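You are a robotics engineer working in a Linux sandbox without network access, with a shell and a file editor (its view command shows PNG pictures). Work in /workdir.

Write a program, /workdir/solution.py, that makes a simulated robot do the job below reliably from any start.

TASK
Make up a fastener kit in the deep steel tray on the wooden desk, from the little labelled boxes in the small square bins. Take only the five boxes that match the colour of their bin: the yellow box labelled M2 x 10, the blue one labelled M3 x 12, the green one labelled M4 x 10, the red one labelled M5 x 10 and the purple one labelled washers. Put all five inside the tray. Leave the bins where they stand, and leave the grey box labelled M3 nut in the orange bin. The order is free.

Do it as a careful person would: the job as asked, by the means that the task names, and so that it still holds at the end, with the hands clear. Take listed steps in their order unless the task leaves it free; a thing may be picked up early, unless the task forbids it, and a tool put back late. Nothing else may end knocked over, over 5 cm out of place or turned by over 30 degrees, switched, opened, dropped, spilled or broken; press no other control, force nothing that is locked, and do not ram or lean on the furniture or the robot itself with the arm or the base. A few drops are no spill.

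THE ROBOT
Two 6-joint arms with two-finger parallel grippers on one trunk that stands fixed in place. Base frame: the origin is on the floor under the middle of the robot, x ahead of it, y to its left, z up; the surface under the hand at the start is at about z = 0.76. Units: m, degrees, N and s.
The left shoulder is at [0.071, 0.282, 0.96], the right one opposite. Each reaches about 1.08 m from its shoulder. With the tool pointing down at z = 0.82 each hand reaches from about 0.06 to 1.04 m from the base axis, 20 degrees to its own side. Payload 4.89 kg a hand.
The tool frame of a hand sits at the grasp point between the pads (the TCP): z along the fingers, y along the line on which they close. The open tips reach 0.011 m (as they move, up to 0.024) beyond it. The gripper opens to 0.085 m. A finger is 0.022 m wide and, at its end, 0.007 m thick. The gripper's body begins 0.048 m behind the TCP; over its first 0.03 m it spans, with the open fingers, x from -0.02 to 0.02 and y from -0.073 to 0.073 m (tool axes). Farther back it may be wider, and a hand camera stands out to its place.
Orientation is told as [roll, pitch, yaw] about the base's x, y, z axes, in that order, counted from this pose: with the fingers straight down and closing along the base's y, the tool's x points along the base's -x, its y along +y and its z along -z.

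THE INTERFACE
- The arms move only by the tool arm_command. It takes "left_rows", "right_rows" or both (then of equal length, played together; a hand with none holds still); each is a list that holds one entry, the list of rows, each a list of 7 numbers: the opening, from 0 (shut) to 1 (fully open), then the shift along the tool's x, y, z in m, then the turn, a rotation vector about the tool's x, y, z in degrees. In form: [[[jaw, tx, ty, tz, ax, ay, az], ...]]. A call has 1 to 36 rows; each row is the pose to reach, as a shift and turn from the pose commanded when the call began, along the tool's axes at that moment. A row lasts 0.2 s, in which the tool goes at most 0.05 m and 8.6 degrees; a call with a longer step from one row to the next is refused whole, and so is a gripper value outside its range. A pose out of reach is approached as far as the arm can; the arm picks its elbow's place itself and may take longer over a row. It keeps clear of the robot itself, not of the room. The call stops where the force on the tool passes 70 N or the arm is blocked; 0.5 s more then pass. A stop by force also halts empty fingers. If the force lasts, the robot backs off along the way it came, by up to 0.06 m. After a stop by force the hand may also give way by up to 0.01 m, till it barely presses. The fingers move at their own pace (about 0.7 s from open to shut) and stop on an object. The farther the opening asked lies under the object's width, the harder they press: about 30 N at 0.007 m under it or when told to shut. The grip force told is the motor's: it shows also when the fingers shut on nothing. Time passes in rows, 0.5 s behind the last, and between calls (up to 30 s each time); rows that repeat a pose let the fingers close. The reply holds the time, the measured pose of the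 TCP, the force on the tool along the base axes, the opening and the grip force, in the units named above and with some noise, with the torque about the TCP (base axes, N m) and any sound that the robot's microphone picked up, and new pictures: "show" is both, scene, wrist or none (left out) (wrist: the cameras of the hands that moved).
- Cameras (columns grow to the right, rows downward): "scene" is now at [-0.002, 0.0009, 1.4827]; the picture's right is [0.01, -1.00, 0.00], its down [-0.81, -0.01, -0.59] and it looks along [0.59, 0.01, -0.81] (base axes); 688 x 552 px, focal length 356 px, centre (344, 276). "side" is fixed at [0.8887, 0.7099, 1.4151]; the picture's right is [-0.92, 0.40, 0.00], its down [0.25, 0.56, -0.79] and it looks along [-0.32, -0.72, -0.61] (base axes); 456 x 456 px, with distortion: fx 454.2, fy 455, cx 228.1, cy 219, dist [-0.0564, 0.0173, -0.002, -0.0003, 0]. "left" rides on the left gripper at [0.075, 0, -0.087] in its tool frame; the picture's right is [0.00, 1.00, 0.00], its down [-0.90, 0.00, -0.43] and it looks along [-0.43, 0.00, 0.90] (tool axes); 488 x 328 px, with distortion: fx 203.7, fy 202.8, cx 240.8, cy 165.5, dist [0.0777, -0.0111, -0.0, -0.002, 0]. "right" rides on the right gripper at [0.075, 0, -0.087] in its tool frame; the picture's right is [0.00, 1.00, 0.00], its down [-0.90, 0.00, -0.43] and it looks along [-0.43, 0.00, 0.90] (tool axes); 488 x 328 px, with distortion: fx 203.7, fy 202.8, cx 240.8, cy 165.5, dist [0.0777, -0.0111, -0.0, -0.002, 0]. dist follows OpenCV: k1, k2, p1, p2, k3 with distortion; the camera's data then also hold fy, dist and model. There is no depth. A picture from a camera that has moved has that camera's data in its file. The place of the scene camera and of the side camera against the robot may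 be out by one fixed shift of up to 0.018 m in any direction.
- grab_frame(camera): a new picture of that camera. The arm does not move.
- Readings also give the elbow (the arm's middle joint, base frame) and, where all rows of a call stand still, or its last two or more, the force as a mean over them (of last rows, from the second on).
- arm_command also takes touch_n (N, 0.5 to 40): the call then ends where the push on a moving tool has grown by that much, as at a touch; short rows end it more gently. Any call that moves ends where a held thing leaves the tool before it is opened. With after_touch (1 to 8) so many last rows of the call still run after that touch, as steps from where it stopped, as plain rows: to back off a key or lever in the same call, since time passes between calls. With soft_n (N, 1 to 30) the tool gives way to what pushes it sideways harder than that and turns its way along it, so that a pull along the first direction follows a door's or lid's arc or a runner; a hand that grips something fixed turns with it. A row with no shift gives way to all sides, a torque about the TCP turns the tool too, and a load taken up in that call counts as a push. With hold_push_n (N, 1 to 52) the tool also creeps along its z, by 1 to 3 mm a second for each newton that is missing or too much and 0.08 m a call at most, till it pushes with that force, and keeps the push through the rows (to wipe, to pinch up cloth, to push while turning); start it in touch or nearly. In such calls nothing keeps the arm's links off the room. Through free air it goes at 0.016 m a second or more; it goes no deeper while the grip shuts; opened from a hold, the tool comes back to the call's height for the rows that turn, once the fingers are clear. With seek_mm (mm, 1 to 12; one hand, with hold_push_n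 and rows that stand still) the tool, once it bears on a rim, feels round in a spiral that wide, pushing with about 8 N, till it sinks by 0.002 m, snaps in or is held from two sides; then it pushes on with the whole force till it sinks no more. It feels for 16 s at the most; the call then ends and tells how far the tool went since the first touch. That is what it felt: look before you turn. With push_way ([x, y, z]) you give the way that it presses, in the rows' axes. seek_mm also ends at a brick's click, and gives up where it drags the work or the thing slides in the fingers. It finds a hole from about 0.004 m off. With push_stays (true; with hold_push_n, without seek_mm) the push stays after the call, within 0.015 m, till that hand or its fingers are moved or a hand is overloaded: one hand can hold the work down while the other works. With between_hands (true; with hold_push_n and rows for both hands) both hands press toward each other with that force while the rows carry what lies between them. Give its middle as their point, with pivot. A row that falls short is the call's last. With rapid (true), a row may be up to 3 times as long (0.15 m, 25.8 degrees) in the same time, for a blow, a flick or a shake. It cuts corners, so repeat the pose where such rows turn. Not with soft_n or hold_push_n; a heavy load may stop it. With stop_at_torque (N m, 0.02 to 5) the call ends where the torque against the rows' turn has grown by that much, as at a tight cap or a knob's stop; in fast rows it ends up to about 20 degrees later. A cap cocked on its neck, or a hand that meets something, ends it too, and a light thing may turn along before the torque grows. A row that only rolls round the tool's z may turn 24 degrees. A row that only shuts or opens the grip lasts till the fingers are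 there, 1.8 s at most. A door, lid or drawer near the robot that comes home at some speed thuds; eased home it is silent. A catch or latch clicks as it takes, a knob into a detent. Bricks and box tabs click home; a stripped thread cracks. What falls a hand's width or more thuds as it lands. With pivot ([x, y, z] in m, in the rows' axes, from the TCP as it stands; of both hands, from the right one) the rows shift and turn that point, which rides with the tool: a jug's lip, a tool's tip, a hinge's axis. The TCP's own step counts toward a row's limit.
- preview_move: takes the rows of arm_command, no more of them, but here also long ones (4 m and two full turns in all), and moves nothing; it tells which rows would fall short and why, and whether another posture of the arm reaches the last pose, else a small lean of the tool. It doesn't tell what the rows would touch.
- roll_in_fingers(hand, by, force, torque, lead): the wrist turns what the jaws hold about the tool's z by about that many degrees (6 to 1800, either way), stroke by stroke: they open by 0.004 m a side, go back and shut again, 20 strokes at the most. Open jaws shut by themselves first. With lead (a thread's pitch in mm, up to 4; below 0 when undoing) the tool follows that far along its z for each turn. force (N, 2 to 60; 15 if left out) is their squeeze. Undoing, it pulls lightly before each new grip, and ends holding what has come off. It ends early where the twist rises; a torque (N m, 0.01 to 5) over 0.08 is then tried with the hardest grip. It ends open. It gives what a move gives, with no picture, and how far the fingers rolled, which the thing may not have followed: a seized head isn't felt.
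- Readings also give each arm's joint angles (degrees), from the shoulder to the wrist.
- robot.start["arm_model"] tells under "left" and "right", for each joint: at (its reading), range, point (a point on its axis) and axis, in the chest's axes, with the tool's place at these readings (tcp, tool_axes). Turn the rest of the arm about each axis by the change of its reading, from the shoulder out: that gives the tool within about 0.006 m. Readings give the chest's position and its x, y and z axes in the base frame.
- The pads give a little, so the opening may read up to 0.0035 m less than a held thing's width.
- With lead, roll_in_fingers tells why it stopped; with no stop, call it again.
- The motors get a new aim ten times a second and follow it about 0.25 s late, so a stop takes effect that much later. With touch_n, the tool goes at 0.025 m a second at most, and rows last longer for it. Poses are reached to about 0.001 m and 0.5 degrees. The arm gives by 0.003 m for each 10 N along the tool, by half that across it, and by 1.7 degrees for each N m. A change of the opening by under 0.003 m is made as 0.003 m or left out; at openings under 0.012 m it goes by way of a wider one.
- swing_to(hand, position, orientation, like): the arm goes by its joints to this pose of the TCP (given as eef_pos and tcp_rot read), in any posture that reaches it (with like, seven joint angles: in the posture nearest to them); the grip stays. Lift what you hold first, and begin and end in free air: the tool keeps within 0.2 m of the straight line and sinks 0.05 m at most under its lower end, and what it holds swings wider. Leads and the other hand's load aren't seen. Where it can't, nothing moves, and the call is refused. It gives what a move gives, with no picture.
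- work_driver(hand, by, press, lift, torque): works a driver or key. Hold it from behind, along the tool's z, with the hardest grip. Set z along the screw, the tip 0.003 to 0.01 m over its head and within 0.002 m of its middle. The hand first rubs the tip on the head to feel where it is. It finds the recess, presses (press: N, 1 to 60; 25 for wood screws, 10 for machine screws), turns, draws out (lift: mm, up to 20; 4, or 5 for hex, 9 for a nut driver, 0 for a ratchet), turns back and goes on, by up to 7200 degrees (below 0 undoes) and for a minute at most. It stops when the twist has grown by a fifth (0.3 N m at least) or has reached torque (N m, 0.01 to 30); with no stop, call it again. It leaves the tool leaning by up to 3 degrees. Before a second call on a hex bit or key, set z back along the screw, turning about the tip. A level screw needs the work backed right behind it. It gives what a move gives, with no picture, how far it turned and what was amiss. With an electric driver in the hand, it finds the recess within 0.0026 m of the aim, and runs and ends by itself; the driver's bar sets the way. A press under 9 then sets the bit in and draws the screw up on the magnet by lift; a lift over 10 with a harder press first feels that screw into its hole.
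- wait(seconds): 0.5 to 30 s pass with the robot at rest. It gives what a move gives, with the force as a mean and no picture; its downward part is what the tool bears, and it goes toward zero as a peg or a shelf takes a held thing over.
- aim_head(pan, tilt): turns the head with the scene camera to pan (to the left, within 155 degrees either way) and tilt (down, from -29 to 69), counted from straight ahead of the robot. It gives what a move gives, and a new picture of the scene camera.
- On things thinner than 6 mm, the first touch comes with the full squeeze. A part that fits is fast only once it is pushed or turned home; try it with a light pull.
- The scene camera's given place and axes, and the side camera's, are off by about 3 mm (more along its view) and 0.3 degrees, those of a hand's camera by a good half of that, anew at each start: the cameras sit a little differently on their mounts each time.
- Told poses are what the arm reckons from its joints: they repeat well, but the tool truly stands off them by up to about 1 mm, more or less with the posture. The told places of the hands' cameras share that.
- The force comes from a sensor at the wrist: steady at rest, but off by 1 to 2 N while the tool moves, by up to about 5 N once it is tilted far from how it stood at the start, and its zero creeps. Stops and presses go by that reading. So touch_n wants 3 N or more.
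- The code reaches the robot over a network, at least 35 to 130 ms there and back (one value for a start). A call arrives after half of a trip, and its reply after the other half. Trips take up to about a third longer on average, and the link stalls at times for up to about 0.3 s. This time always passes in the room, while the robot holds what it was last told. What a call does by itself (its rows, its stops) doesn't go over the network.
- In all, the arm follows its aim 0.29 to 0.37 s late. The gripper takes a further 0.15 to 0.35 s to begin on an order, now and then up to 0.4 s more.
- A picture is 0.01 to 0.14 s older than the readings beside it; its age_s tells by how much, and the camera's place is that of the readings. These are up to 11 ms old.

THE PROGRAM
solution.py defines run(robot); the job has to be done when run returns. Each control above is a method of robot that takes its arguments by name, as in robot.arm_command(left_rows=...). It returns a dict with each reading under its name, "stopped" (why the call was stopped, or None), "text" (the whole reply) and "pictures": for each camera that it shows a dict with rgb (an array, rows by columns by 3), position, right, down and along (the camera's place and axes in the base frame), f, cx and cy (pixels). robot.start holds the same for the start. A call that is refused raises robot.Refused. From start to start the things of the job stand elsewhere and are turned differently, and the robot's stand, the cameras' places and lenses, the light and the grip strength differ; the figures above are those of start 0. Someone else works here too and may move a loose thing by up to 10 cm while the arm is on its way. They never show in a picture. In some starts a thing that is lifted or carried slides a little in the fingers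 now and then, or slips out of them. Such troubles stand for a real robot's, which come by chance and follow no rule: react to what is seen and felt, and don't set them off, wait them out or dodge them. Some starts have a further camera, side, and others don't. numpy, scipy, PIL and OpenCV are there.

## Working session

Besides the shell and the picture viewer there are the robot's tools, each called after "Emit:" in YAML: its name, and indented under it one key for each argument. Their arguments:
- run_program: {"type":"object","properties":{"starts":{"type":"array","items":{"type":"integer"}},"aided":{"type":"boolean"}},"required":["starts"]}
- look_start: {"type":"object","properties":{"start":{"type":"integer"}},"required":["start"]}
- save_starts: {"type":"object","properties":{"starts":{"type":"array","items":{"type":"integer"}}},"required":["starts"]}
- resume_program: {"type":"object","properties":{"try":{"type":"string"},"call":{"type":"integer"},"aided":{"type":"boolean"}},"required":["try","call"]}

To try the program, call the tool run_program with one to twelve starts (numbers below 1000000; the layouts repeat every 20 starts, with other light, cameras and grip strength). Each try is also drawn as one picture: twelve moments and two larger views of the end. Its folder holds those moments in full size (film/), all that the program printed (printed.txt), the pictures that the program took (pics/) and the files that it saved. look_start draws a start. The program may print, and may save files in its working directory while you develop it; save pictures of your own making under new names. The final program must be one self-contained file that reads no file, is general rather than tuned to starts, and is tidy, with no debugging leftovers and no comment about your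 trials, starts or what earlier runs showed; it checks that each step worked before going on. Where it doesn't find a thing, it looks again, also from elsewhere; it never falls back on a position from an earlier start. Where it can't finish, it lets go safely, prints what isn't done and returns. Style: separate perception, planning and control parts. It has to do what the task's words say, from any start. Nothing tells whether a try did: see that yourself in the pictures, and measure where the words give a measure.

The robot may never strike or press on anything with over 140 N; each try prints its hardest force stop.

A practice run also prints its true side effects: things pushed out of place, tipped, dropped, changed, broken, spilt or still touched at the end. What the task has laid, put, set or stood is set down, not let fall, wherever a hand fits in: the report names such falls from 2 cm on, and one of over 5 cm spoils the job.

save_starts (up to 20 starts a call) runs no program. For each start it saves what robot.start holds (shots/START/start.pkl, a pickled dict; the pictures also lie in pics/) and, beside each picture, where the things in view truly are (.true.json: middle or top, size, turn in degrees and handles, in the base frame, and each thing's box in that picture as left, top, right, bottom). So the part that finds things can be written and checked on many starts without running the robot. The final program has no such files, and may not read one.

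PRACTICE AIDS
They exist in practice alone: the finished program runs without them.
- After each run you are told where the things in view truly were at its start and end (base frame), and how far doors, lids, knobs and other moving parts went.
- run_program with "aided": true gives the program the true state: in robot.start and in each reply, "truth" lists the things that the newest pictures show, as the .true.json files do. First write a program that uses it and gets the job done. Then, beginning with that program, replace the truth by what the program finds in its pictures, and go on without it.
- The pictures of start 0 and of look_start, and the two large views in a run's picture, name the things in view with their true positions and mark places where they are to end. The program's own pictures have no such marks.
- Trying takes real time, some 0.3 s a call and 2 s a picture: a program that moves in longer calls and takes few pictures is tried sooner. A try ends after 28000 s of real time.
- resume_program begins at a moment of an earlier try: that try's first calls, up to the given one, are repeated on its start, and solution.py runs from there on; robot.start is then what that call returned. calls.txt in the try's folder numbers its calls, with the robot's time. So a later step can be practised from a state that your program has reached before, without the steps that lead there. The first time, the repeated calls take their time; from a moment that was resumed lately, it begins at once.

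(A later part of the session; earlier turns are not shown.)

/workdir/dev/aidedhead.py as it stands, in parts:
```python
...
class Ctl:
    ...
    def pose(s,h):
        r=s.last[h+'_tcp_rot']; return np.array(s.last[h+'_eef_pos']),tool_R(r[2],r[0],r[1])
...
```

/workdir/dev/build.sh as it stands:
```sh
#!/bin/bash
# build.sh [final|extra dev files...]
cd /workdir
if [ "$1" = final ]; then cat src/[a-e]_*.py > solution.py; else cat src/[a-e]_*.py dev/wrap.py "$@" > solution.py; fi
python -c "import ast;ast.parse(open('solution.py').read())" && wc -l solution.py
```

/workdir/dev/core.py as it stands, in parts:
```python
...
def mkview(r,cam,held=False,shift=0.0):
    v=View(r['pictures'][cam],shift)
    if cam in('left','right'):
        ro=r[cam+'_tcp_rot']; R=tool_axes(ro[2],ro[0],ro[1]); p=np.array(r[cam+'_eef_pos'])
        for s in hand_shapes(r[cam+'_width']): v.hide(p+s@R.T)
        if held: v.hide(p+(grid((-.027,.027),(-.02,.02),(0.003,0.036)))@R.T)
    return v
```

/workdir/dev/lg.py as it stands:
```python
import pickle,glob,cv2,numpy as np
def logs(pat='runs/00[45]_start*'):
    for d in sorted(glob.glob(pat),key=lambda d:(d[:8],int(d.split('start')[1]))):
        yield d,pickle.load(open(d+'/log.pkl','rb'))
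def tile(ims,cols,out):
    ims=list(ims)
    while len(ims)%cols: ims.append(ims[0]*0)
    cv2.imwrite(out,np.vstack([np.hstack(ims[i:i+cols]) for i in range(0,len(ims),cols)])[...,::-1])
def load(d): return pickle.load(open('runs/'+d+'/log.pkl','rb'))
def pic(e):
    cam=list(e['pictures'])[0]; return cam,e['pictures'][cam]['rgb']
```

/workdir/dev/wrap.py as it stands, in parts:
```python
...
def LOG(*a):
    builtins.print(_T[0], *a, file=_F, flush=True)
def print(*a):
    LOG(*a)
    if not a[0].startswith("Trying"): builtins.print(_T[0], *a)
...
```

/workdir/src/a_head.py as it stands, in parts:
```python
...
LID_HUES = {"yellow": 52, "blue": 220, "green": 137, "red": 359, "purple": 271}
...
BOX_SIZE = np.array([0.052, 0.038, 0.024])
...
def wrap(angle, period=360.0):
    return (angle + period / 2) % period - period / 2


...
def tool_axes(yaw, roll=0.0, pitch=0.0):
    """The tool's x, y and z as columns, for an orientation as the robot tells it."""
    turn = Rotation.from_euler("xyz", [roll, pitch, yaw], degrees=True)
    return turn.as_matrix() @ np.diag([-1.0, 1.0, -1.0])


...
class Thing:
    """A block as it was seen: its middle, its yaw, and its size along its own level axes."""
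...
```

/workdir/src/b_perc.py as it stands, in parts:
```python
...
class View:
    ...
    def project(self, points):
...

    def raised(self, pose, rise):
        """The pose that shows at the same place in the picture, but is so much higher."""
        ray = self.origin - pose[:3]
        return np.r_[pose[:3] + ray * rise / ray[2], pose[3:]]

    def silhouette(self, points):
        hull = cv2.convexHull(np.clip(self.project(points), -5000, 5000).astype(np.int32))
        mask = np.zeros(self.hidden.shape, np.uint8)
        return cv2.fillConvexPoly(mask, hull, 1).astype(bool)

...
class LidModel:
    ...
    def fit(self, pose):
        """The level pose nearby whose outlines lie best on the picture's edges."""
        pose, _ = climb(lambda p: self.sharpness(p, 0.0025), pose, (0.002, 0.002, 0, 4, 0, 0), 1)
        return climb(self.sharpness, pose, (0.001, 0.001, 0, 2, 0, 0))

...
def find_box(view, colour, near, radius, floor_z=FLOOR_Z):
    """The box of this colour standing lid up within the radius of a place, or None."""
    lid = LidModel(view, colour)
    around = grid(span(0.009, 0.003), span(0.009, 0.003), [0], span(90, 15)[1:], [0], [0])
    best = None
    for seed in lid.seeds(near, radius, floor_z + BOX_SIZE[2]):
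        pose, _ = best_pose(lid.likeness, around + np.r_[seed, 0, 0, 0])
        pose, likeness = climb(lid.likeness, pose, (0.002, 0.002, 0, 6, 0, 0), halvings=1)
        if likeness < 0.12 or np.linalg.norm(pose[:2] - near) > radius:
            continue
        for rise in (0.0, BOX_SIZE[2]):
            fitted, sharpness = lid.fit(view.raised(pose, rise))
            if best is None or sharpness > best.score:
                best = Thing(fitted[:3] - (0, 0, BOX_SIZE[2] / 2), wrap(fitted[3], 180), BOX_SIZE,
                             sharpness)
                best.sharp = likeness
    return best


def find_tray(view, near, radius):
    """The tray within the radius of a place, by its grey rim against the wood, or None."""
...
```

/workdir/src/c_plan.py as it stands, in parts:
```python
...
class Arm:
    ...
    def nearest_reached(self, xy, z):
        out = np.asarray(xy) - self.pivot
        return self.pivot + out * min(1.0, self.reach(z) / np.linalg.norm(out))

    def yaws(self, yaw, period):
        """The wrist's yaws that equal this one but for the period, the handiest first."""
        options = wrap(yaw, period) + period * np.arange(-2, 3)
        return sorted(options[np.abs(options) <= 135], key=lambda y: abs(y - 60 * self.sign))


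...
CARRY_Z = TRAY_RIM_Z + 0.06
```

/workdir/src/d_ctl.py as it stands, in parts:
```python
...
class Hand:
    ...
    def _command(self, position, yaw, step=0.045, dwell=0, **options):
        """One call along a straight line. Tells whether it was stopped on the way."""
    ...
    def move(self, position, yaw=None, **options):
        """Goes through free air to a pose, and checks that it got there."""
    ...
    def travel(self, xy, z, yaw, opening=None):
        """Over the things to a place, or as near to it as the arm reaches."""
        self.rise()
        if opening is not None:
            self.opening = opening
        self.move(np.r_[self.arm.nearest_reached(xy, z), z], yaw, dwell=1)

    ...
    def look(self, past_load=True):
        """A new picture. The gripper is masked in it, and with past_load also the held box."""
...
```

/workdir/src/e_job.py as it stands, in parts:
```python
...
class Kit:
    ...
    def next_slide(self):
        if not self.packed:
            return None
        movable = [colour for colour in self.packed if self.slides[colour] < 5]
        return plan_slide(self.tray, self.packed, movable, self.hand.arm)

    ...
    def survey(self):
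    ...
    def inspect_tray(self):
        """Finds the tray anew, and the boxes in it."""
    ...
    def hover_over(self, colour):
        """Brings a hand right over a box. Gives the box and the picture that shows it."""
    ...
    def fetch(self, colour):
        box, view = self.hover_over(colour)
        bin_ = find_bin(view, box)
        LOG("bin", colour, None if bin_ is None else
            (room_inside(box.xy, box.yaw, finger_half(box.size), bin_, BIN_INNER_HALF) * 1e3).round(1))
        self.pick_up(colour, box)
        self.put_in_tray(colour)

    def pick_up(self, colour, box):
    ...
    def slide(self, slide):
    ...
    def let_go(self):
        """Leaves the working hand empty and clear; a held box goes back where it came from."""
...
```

View /tmp/a.png

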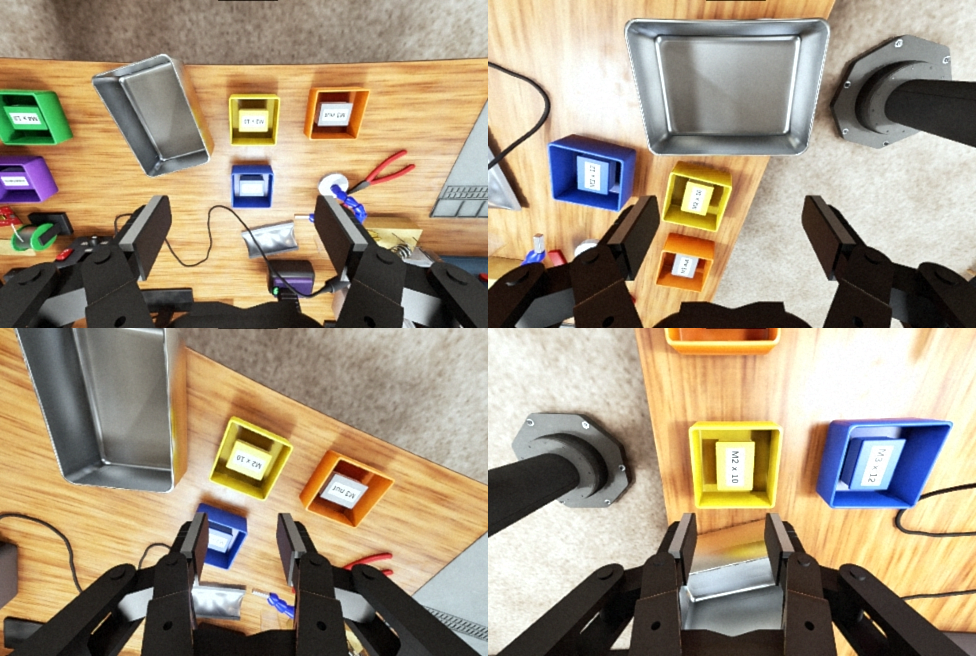

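```bash
cd /workdir && cat > dev/v7.py <<'E'
import sys; sys.path.insert(0,'dev')
from lg import *; from core import *
ims=[]
for d in ['004_start2','004_start4','004_start6','005_start14','005_start8','006_start1']:
    L=load(d); n=0
    for tag,r in L[::-1]:
        if 'world' not in r or not r.get('pictures'): continue
        cam=list(r['pictures'])[0]
        if cam not in('left','right'): continue
        for c,t in r['world'].items():
            if c in LID_HUES and t['tilt']>10 and np.linalg.norm(np.array(t['centre'][:2])-r[cam+'_eef_pos'][:2])<0.06 and n<2 and not r['held']:
                v=mkview(r,cam); p=v.project(np.array(t['centre'])).astype(int)
                im=cv2.copyMakeBorder(r['pictures'][cam]['rgb'],80,80,80,80,0)[p[1]:p[1]+160,p[0]:p[0]+160]
                if im.shape[:2]==(160,160): ims.append(cv2.resize(im,(256,256),interpolation=cv2.INTER_CUBIC)); n+=1; print(d,tag,c,t)
L=load('010_start18')
for e in L[-30:]:
    cam,im=pic(e)
    t=[t for t in e['truth'] if t['name']=='washer box']
    if t and t[0]['tilt']>10:
        t=t[0]
        v=mkview(e,cam); p=v.project(np.array(t['centre'])).astype(int)
        im=cv2.copyMakeBorder(im,80,80,80,80,0)[p[1]:p[1]+160,p[0]:p[0]+160]
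        if im.shape[:2]==(160,160) and n<6: ims.append(cv2.resize(im,(256,256),interpolation=cv2.INTER_CUBIC)); n+=2; print(t)
tile(ims,4,'/tmp/a.png')
E
python dev/v7.py | cut -c1-250; ls runs/010_start28 runs/010_start28/film; sed -n 14,24p runs/010_start28/calls.txt | cut -c1-260
```

```text
004_start2 pushed blue {'name': 'screw box', 'centre': [0.766, 0.15, 0.779], 'size': [0.052, 0.038, 0.024], 'yaw': -6.0, 'tilt': 87, 'foot_top_z': [0.759, 0.798]}
004_start2 after blue {'name': 'screw box', 'centre': [0.766, 0.15, 0.779], 'size': [0.052, 0.038, 0.024], 'yaw': -6.0, 'tilt': 87, 'foot_top_z': [0.759, 0.798]}
004_start6 pushed blue {'name': 'screw box', 'centre': [0.772, 0.24, 0.779], 'size': [0.052, 0.038, 0.024], 'yaw': 115.0, 'tilt': 87, 'foot_top_z': [0.759, 0.798]}
004_start6 after blue {'name': 'screw box', 'centre': [0.772, 0.24, 0.779], 'size': [0.052, 0.038, 0.024], 'yaw': 115.0, 'tilt': 87, 'foot_top_z': [0.759, 0.798]}
005_start14 after red {'name': 'screw box', 'centre': [0.734, -0.049, 0.79], 'size': [0.052, 0.038, 0.024], 'yaw': -64.0, 'tilt': 87, 'foot_top_z': [0.763, 0.816]}
005_start14 after blue {'name': 'screw box', 'centre': [0.772, 0.016, 0.783], 'size': [0.052, 0.038, 0.024], 'yaw': 98.0, 'tilt': 87, 'foot_top_z': [0.763, 0.802]}
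005_start8 after red {'name': 'screw box', 'centre': [0.79, 0.011, 0.783], 'size': [0.052, 0.038, 0.024], 'yaw': -85.0, 'tilt': 87, 'foot_top_z': [0.763, 0.802]}
006_start1 dup blue {'name': 'screw box', 'centre': [0.766, 0.016, 0.783], 'size': [0.052, 0.038, 0.024], 'yaw': -170.0, 'tilt': 87, 'foot_top_z': [0.763, 0.802]}
006_start1 drag blue {'name': 'screw box', 'centre': [0.766, 0.016, 0.783], 'size': [0.052, 0.038, 0.024], 'yaw': -170.0, 'tilt': 87, 'foot_top_z': [0.763, 0.802]}
{'name': 'washer box', 'centre': [0.84, -0.041, 0.779], 'size': [0.052, 0.038, 0.024], 'yaw': 107.0, 'tilt': 87, 'foot_top_z': [0.759, 0.798]}
{'name': 'washer box', 'centre': [0.84, -0.041, 0.779], 'size': [0.052, 0.038, 0.024], 'yaw': 107.0, 'tilt': 87, 'foot_top_z': [0.759, 0.798]}
runs/010_start28:
calls.txt
detail.txt
film
film.png
log.pkl
pics
printed.txt
solution.py

runs/010_start28/film:
00_0s.png
01_16s.png
02_40s.png
03_57s.png
04_82s.png
05_100s.png
06_125s.png
07_149s.png
08_188s.png
09_221s.png
10_275s.png
11_323s.png
14 20.5 s arm_command
15 20.6 s grab_frame
16 22.1 s arm_command
17 22.2 s grab_frame
18 23.7 s arm_command
19 23.8 s grab_frame
20 26.2 s arm_command
21 28.1 s arm_command
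22 29.6 s arm_command
23 30.7 s wait
24 32.4 s arm_command
```

View /tmp/a.png

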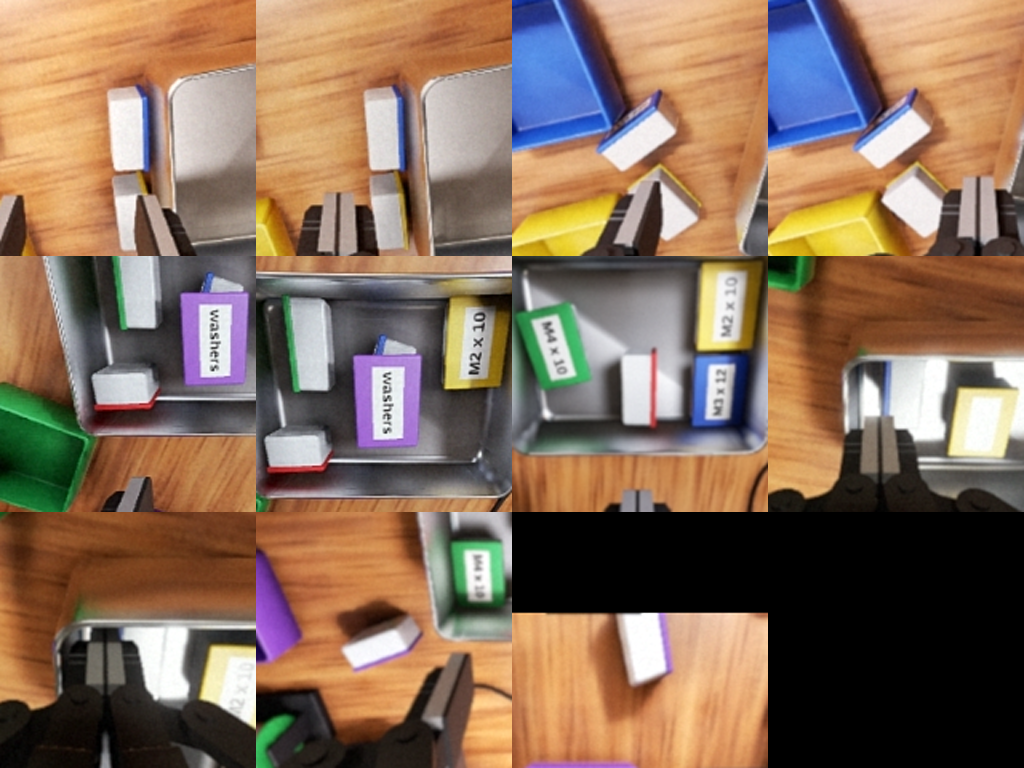

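```bash
cd /workdir && python - <<'E'
s=open('src/b_perc.py').read()
old=s[s.index("        for rise in (0.0, BOX_SIZE[2]):"):s.index("    return best\n\n\ndef find_tray")]
new='''        pose, sharpness = lid.fit(pose)
        if best is None or sharpness > best.score:
            best = Thing(pose[:3] - (0, 0, BOX_SIZE[2] / 2), wrap(pose[3], 180), BOX_SIZE, sharpness)
            best.sharp = likeness
'''
s=s.replace(old,new)
a=s.index("    def raised("); b=s.index("    def silhouette")
s=s[:a]+s[b:]
open('src/b_perc.py','w').write(s)
E
cat > dev/drops.py <<'E'

def _run(robot):
    rng = np.random.default_rng(int(abs(robot.start['left_eef_pos'][0]) * 1e6))
    kit = Kit(robot); kit.survey(); out = []
    normal = int(rng.integers(0, 3))
    order = list(rng.permutation(list(LID_HUES)))
    order.sort(key=lambda c: c in ('yellow', 'blue'), reverse=bool(rng.integers(2)))
    def truth_of(c, before):
        return [t for t in _TR[0] if t['name'] in ('screw box', 'washer box')]
    for n, c in enumerate(order):
      try:
        if n < normal:
            kit.fetch(c); kit.inspect_tray()
            s = kit.next_slide()
            if s: kit.slide(s)
            continue
        box, view = kit.hover_over(c)
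        hand = kit.hand
        kit.pick_up(c, box)
        robot.grab_frame(camera='scene'); known = [np.array(t['centre']) for t in truth_of(c, 0) if t['centre'][2] < .85]
        yaw = hand.arm.yaws(kit.tray.yaw + 90, 180)[0]
        f = rng.choice([0, rng.uniform(0, .4), rng.uniform(.3, 1), rng.uniform(.7, 1.1)])
        aim = np.r_[kit.tray.xy, CARRY_Z + .02]
        p = hand.position + (aim - hand.position) * f; y = hand.yaw + (yaw - hand.yaw) * min(f, 1)
        d = (aim - hand.position); d /= np.linalg.norm(d)
        lead = d * rng.uniform(0, .04)
        hand.move(np.r_[hand.arm.nearest_reached((p - lead)[:2], p[2]), p[2]], y)
        hand.held_size = None; hand.opening = 0.06
        hand._command(hand.position + 3 * lead, y + rng.uniform(-15, 15), step=max(np.linalg.norm(lead) * .75, .002), dwell=2)
        at = p[:2]
        views = []; base = len(robot.log)
        hand.opening = 0.0
        yaw = 90.0 * hand.arm.sign
        for side in (-.06, .06):
            hand.travel(at + side * tool_axes(yaw)[:2, 1], 1.0, yaw); hand.look()
        seen = truth_of(c, 0)
        new = [t for t in seen if all(np.linalg.norm(t['centre'] - k) > .004 for k in known)]
        if not new: LOG('NOTE lost', c); continue
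        t = max(new, key=lambda t: min([1] + [np.linalg.norm(t['centre'] - k) for k in known]) - 0.3 * np.linalg.norm(t['centre'][:2] - at))
        xy = np.array(t['centre'][:2])
        for turn, off in ((yaw, (.09, 0)), (yaw, (.01, .07)), (yaw, (.03, 0)), (yaw, (.01, -.07)), (-yaw, (.075, 0))):
            hand.travel(xy + tool_axes(turn)[:2, :2] @ (np.array(off) - (.075, 0)), .90, turn); hand.look()
        out.append(dict(colour=c, at=at, truth=t, first=base, tray=kit.tray.__dict__, f=f))
        print(c, round(f, 2), t['centre'], t['yaw'], t['tilt'])
        pickle.dump(out, open('drops.pkl', 'wb'))
      except Setback as e:
        LOG('NOTE', c, e); kit.let_go()
E
dev/build.sh dev/drops.py
```

```text
1081 solution.py
```

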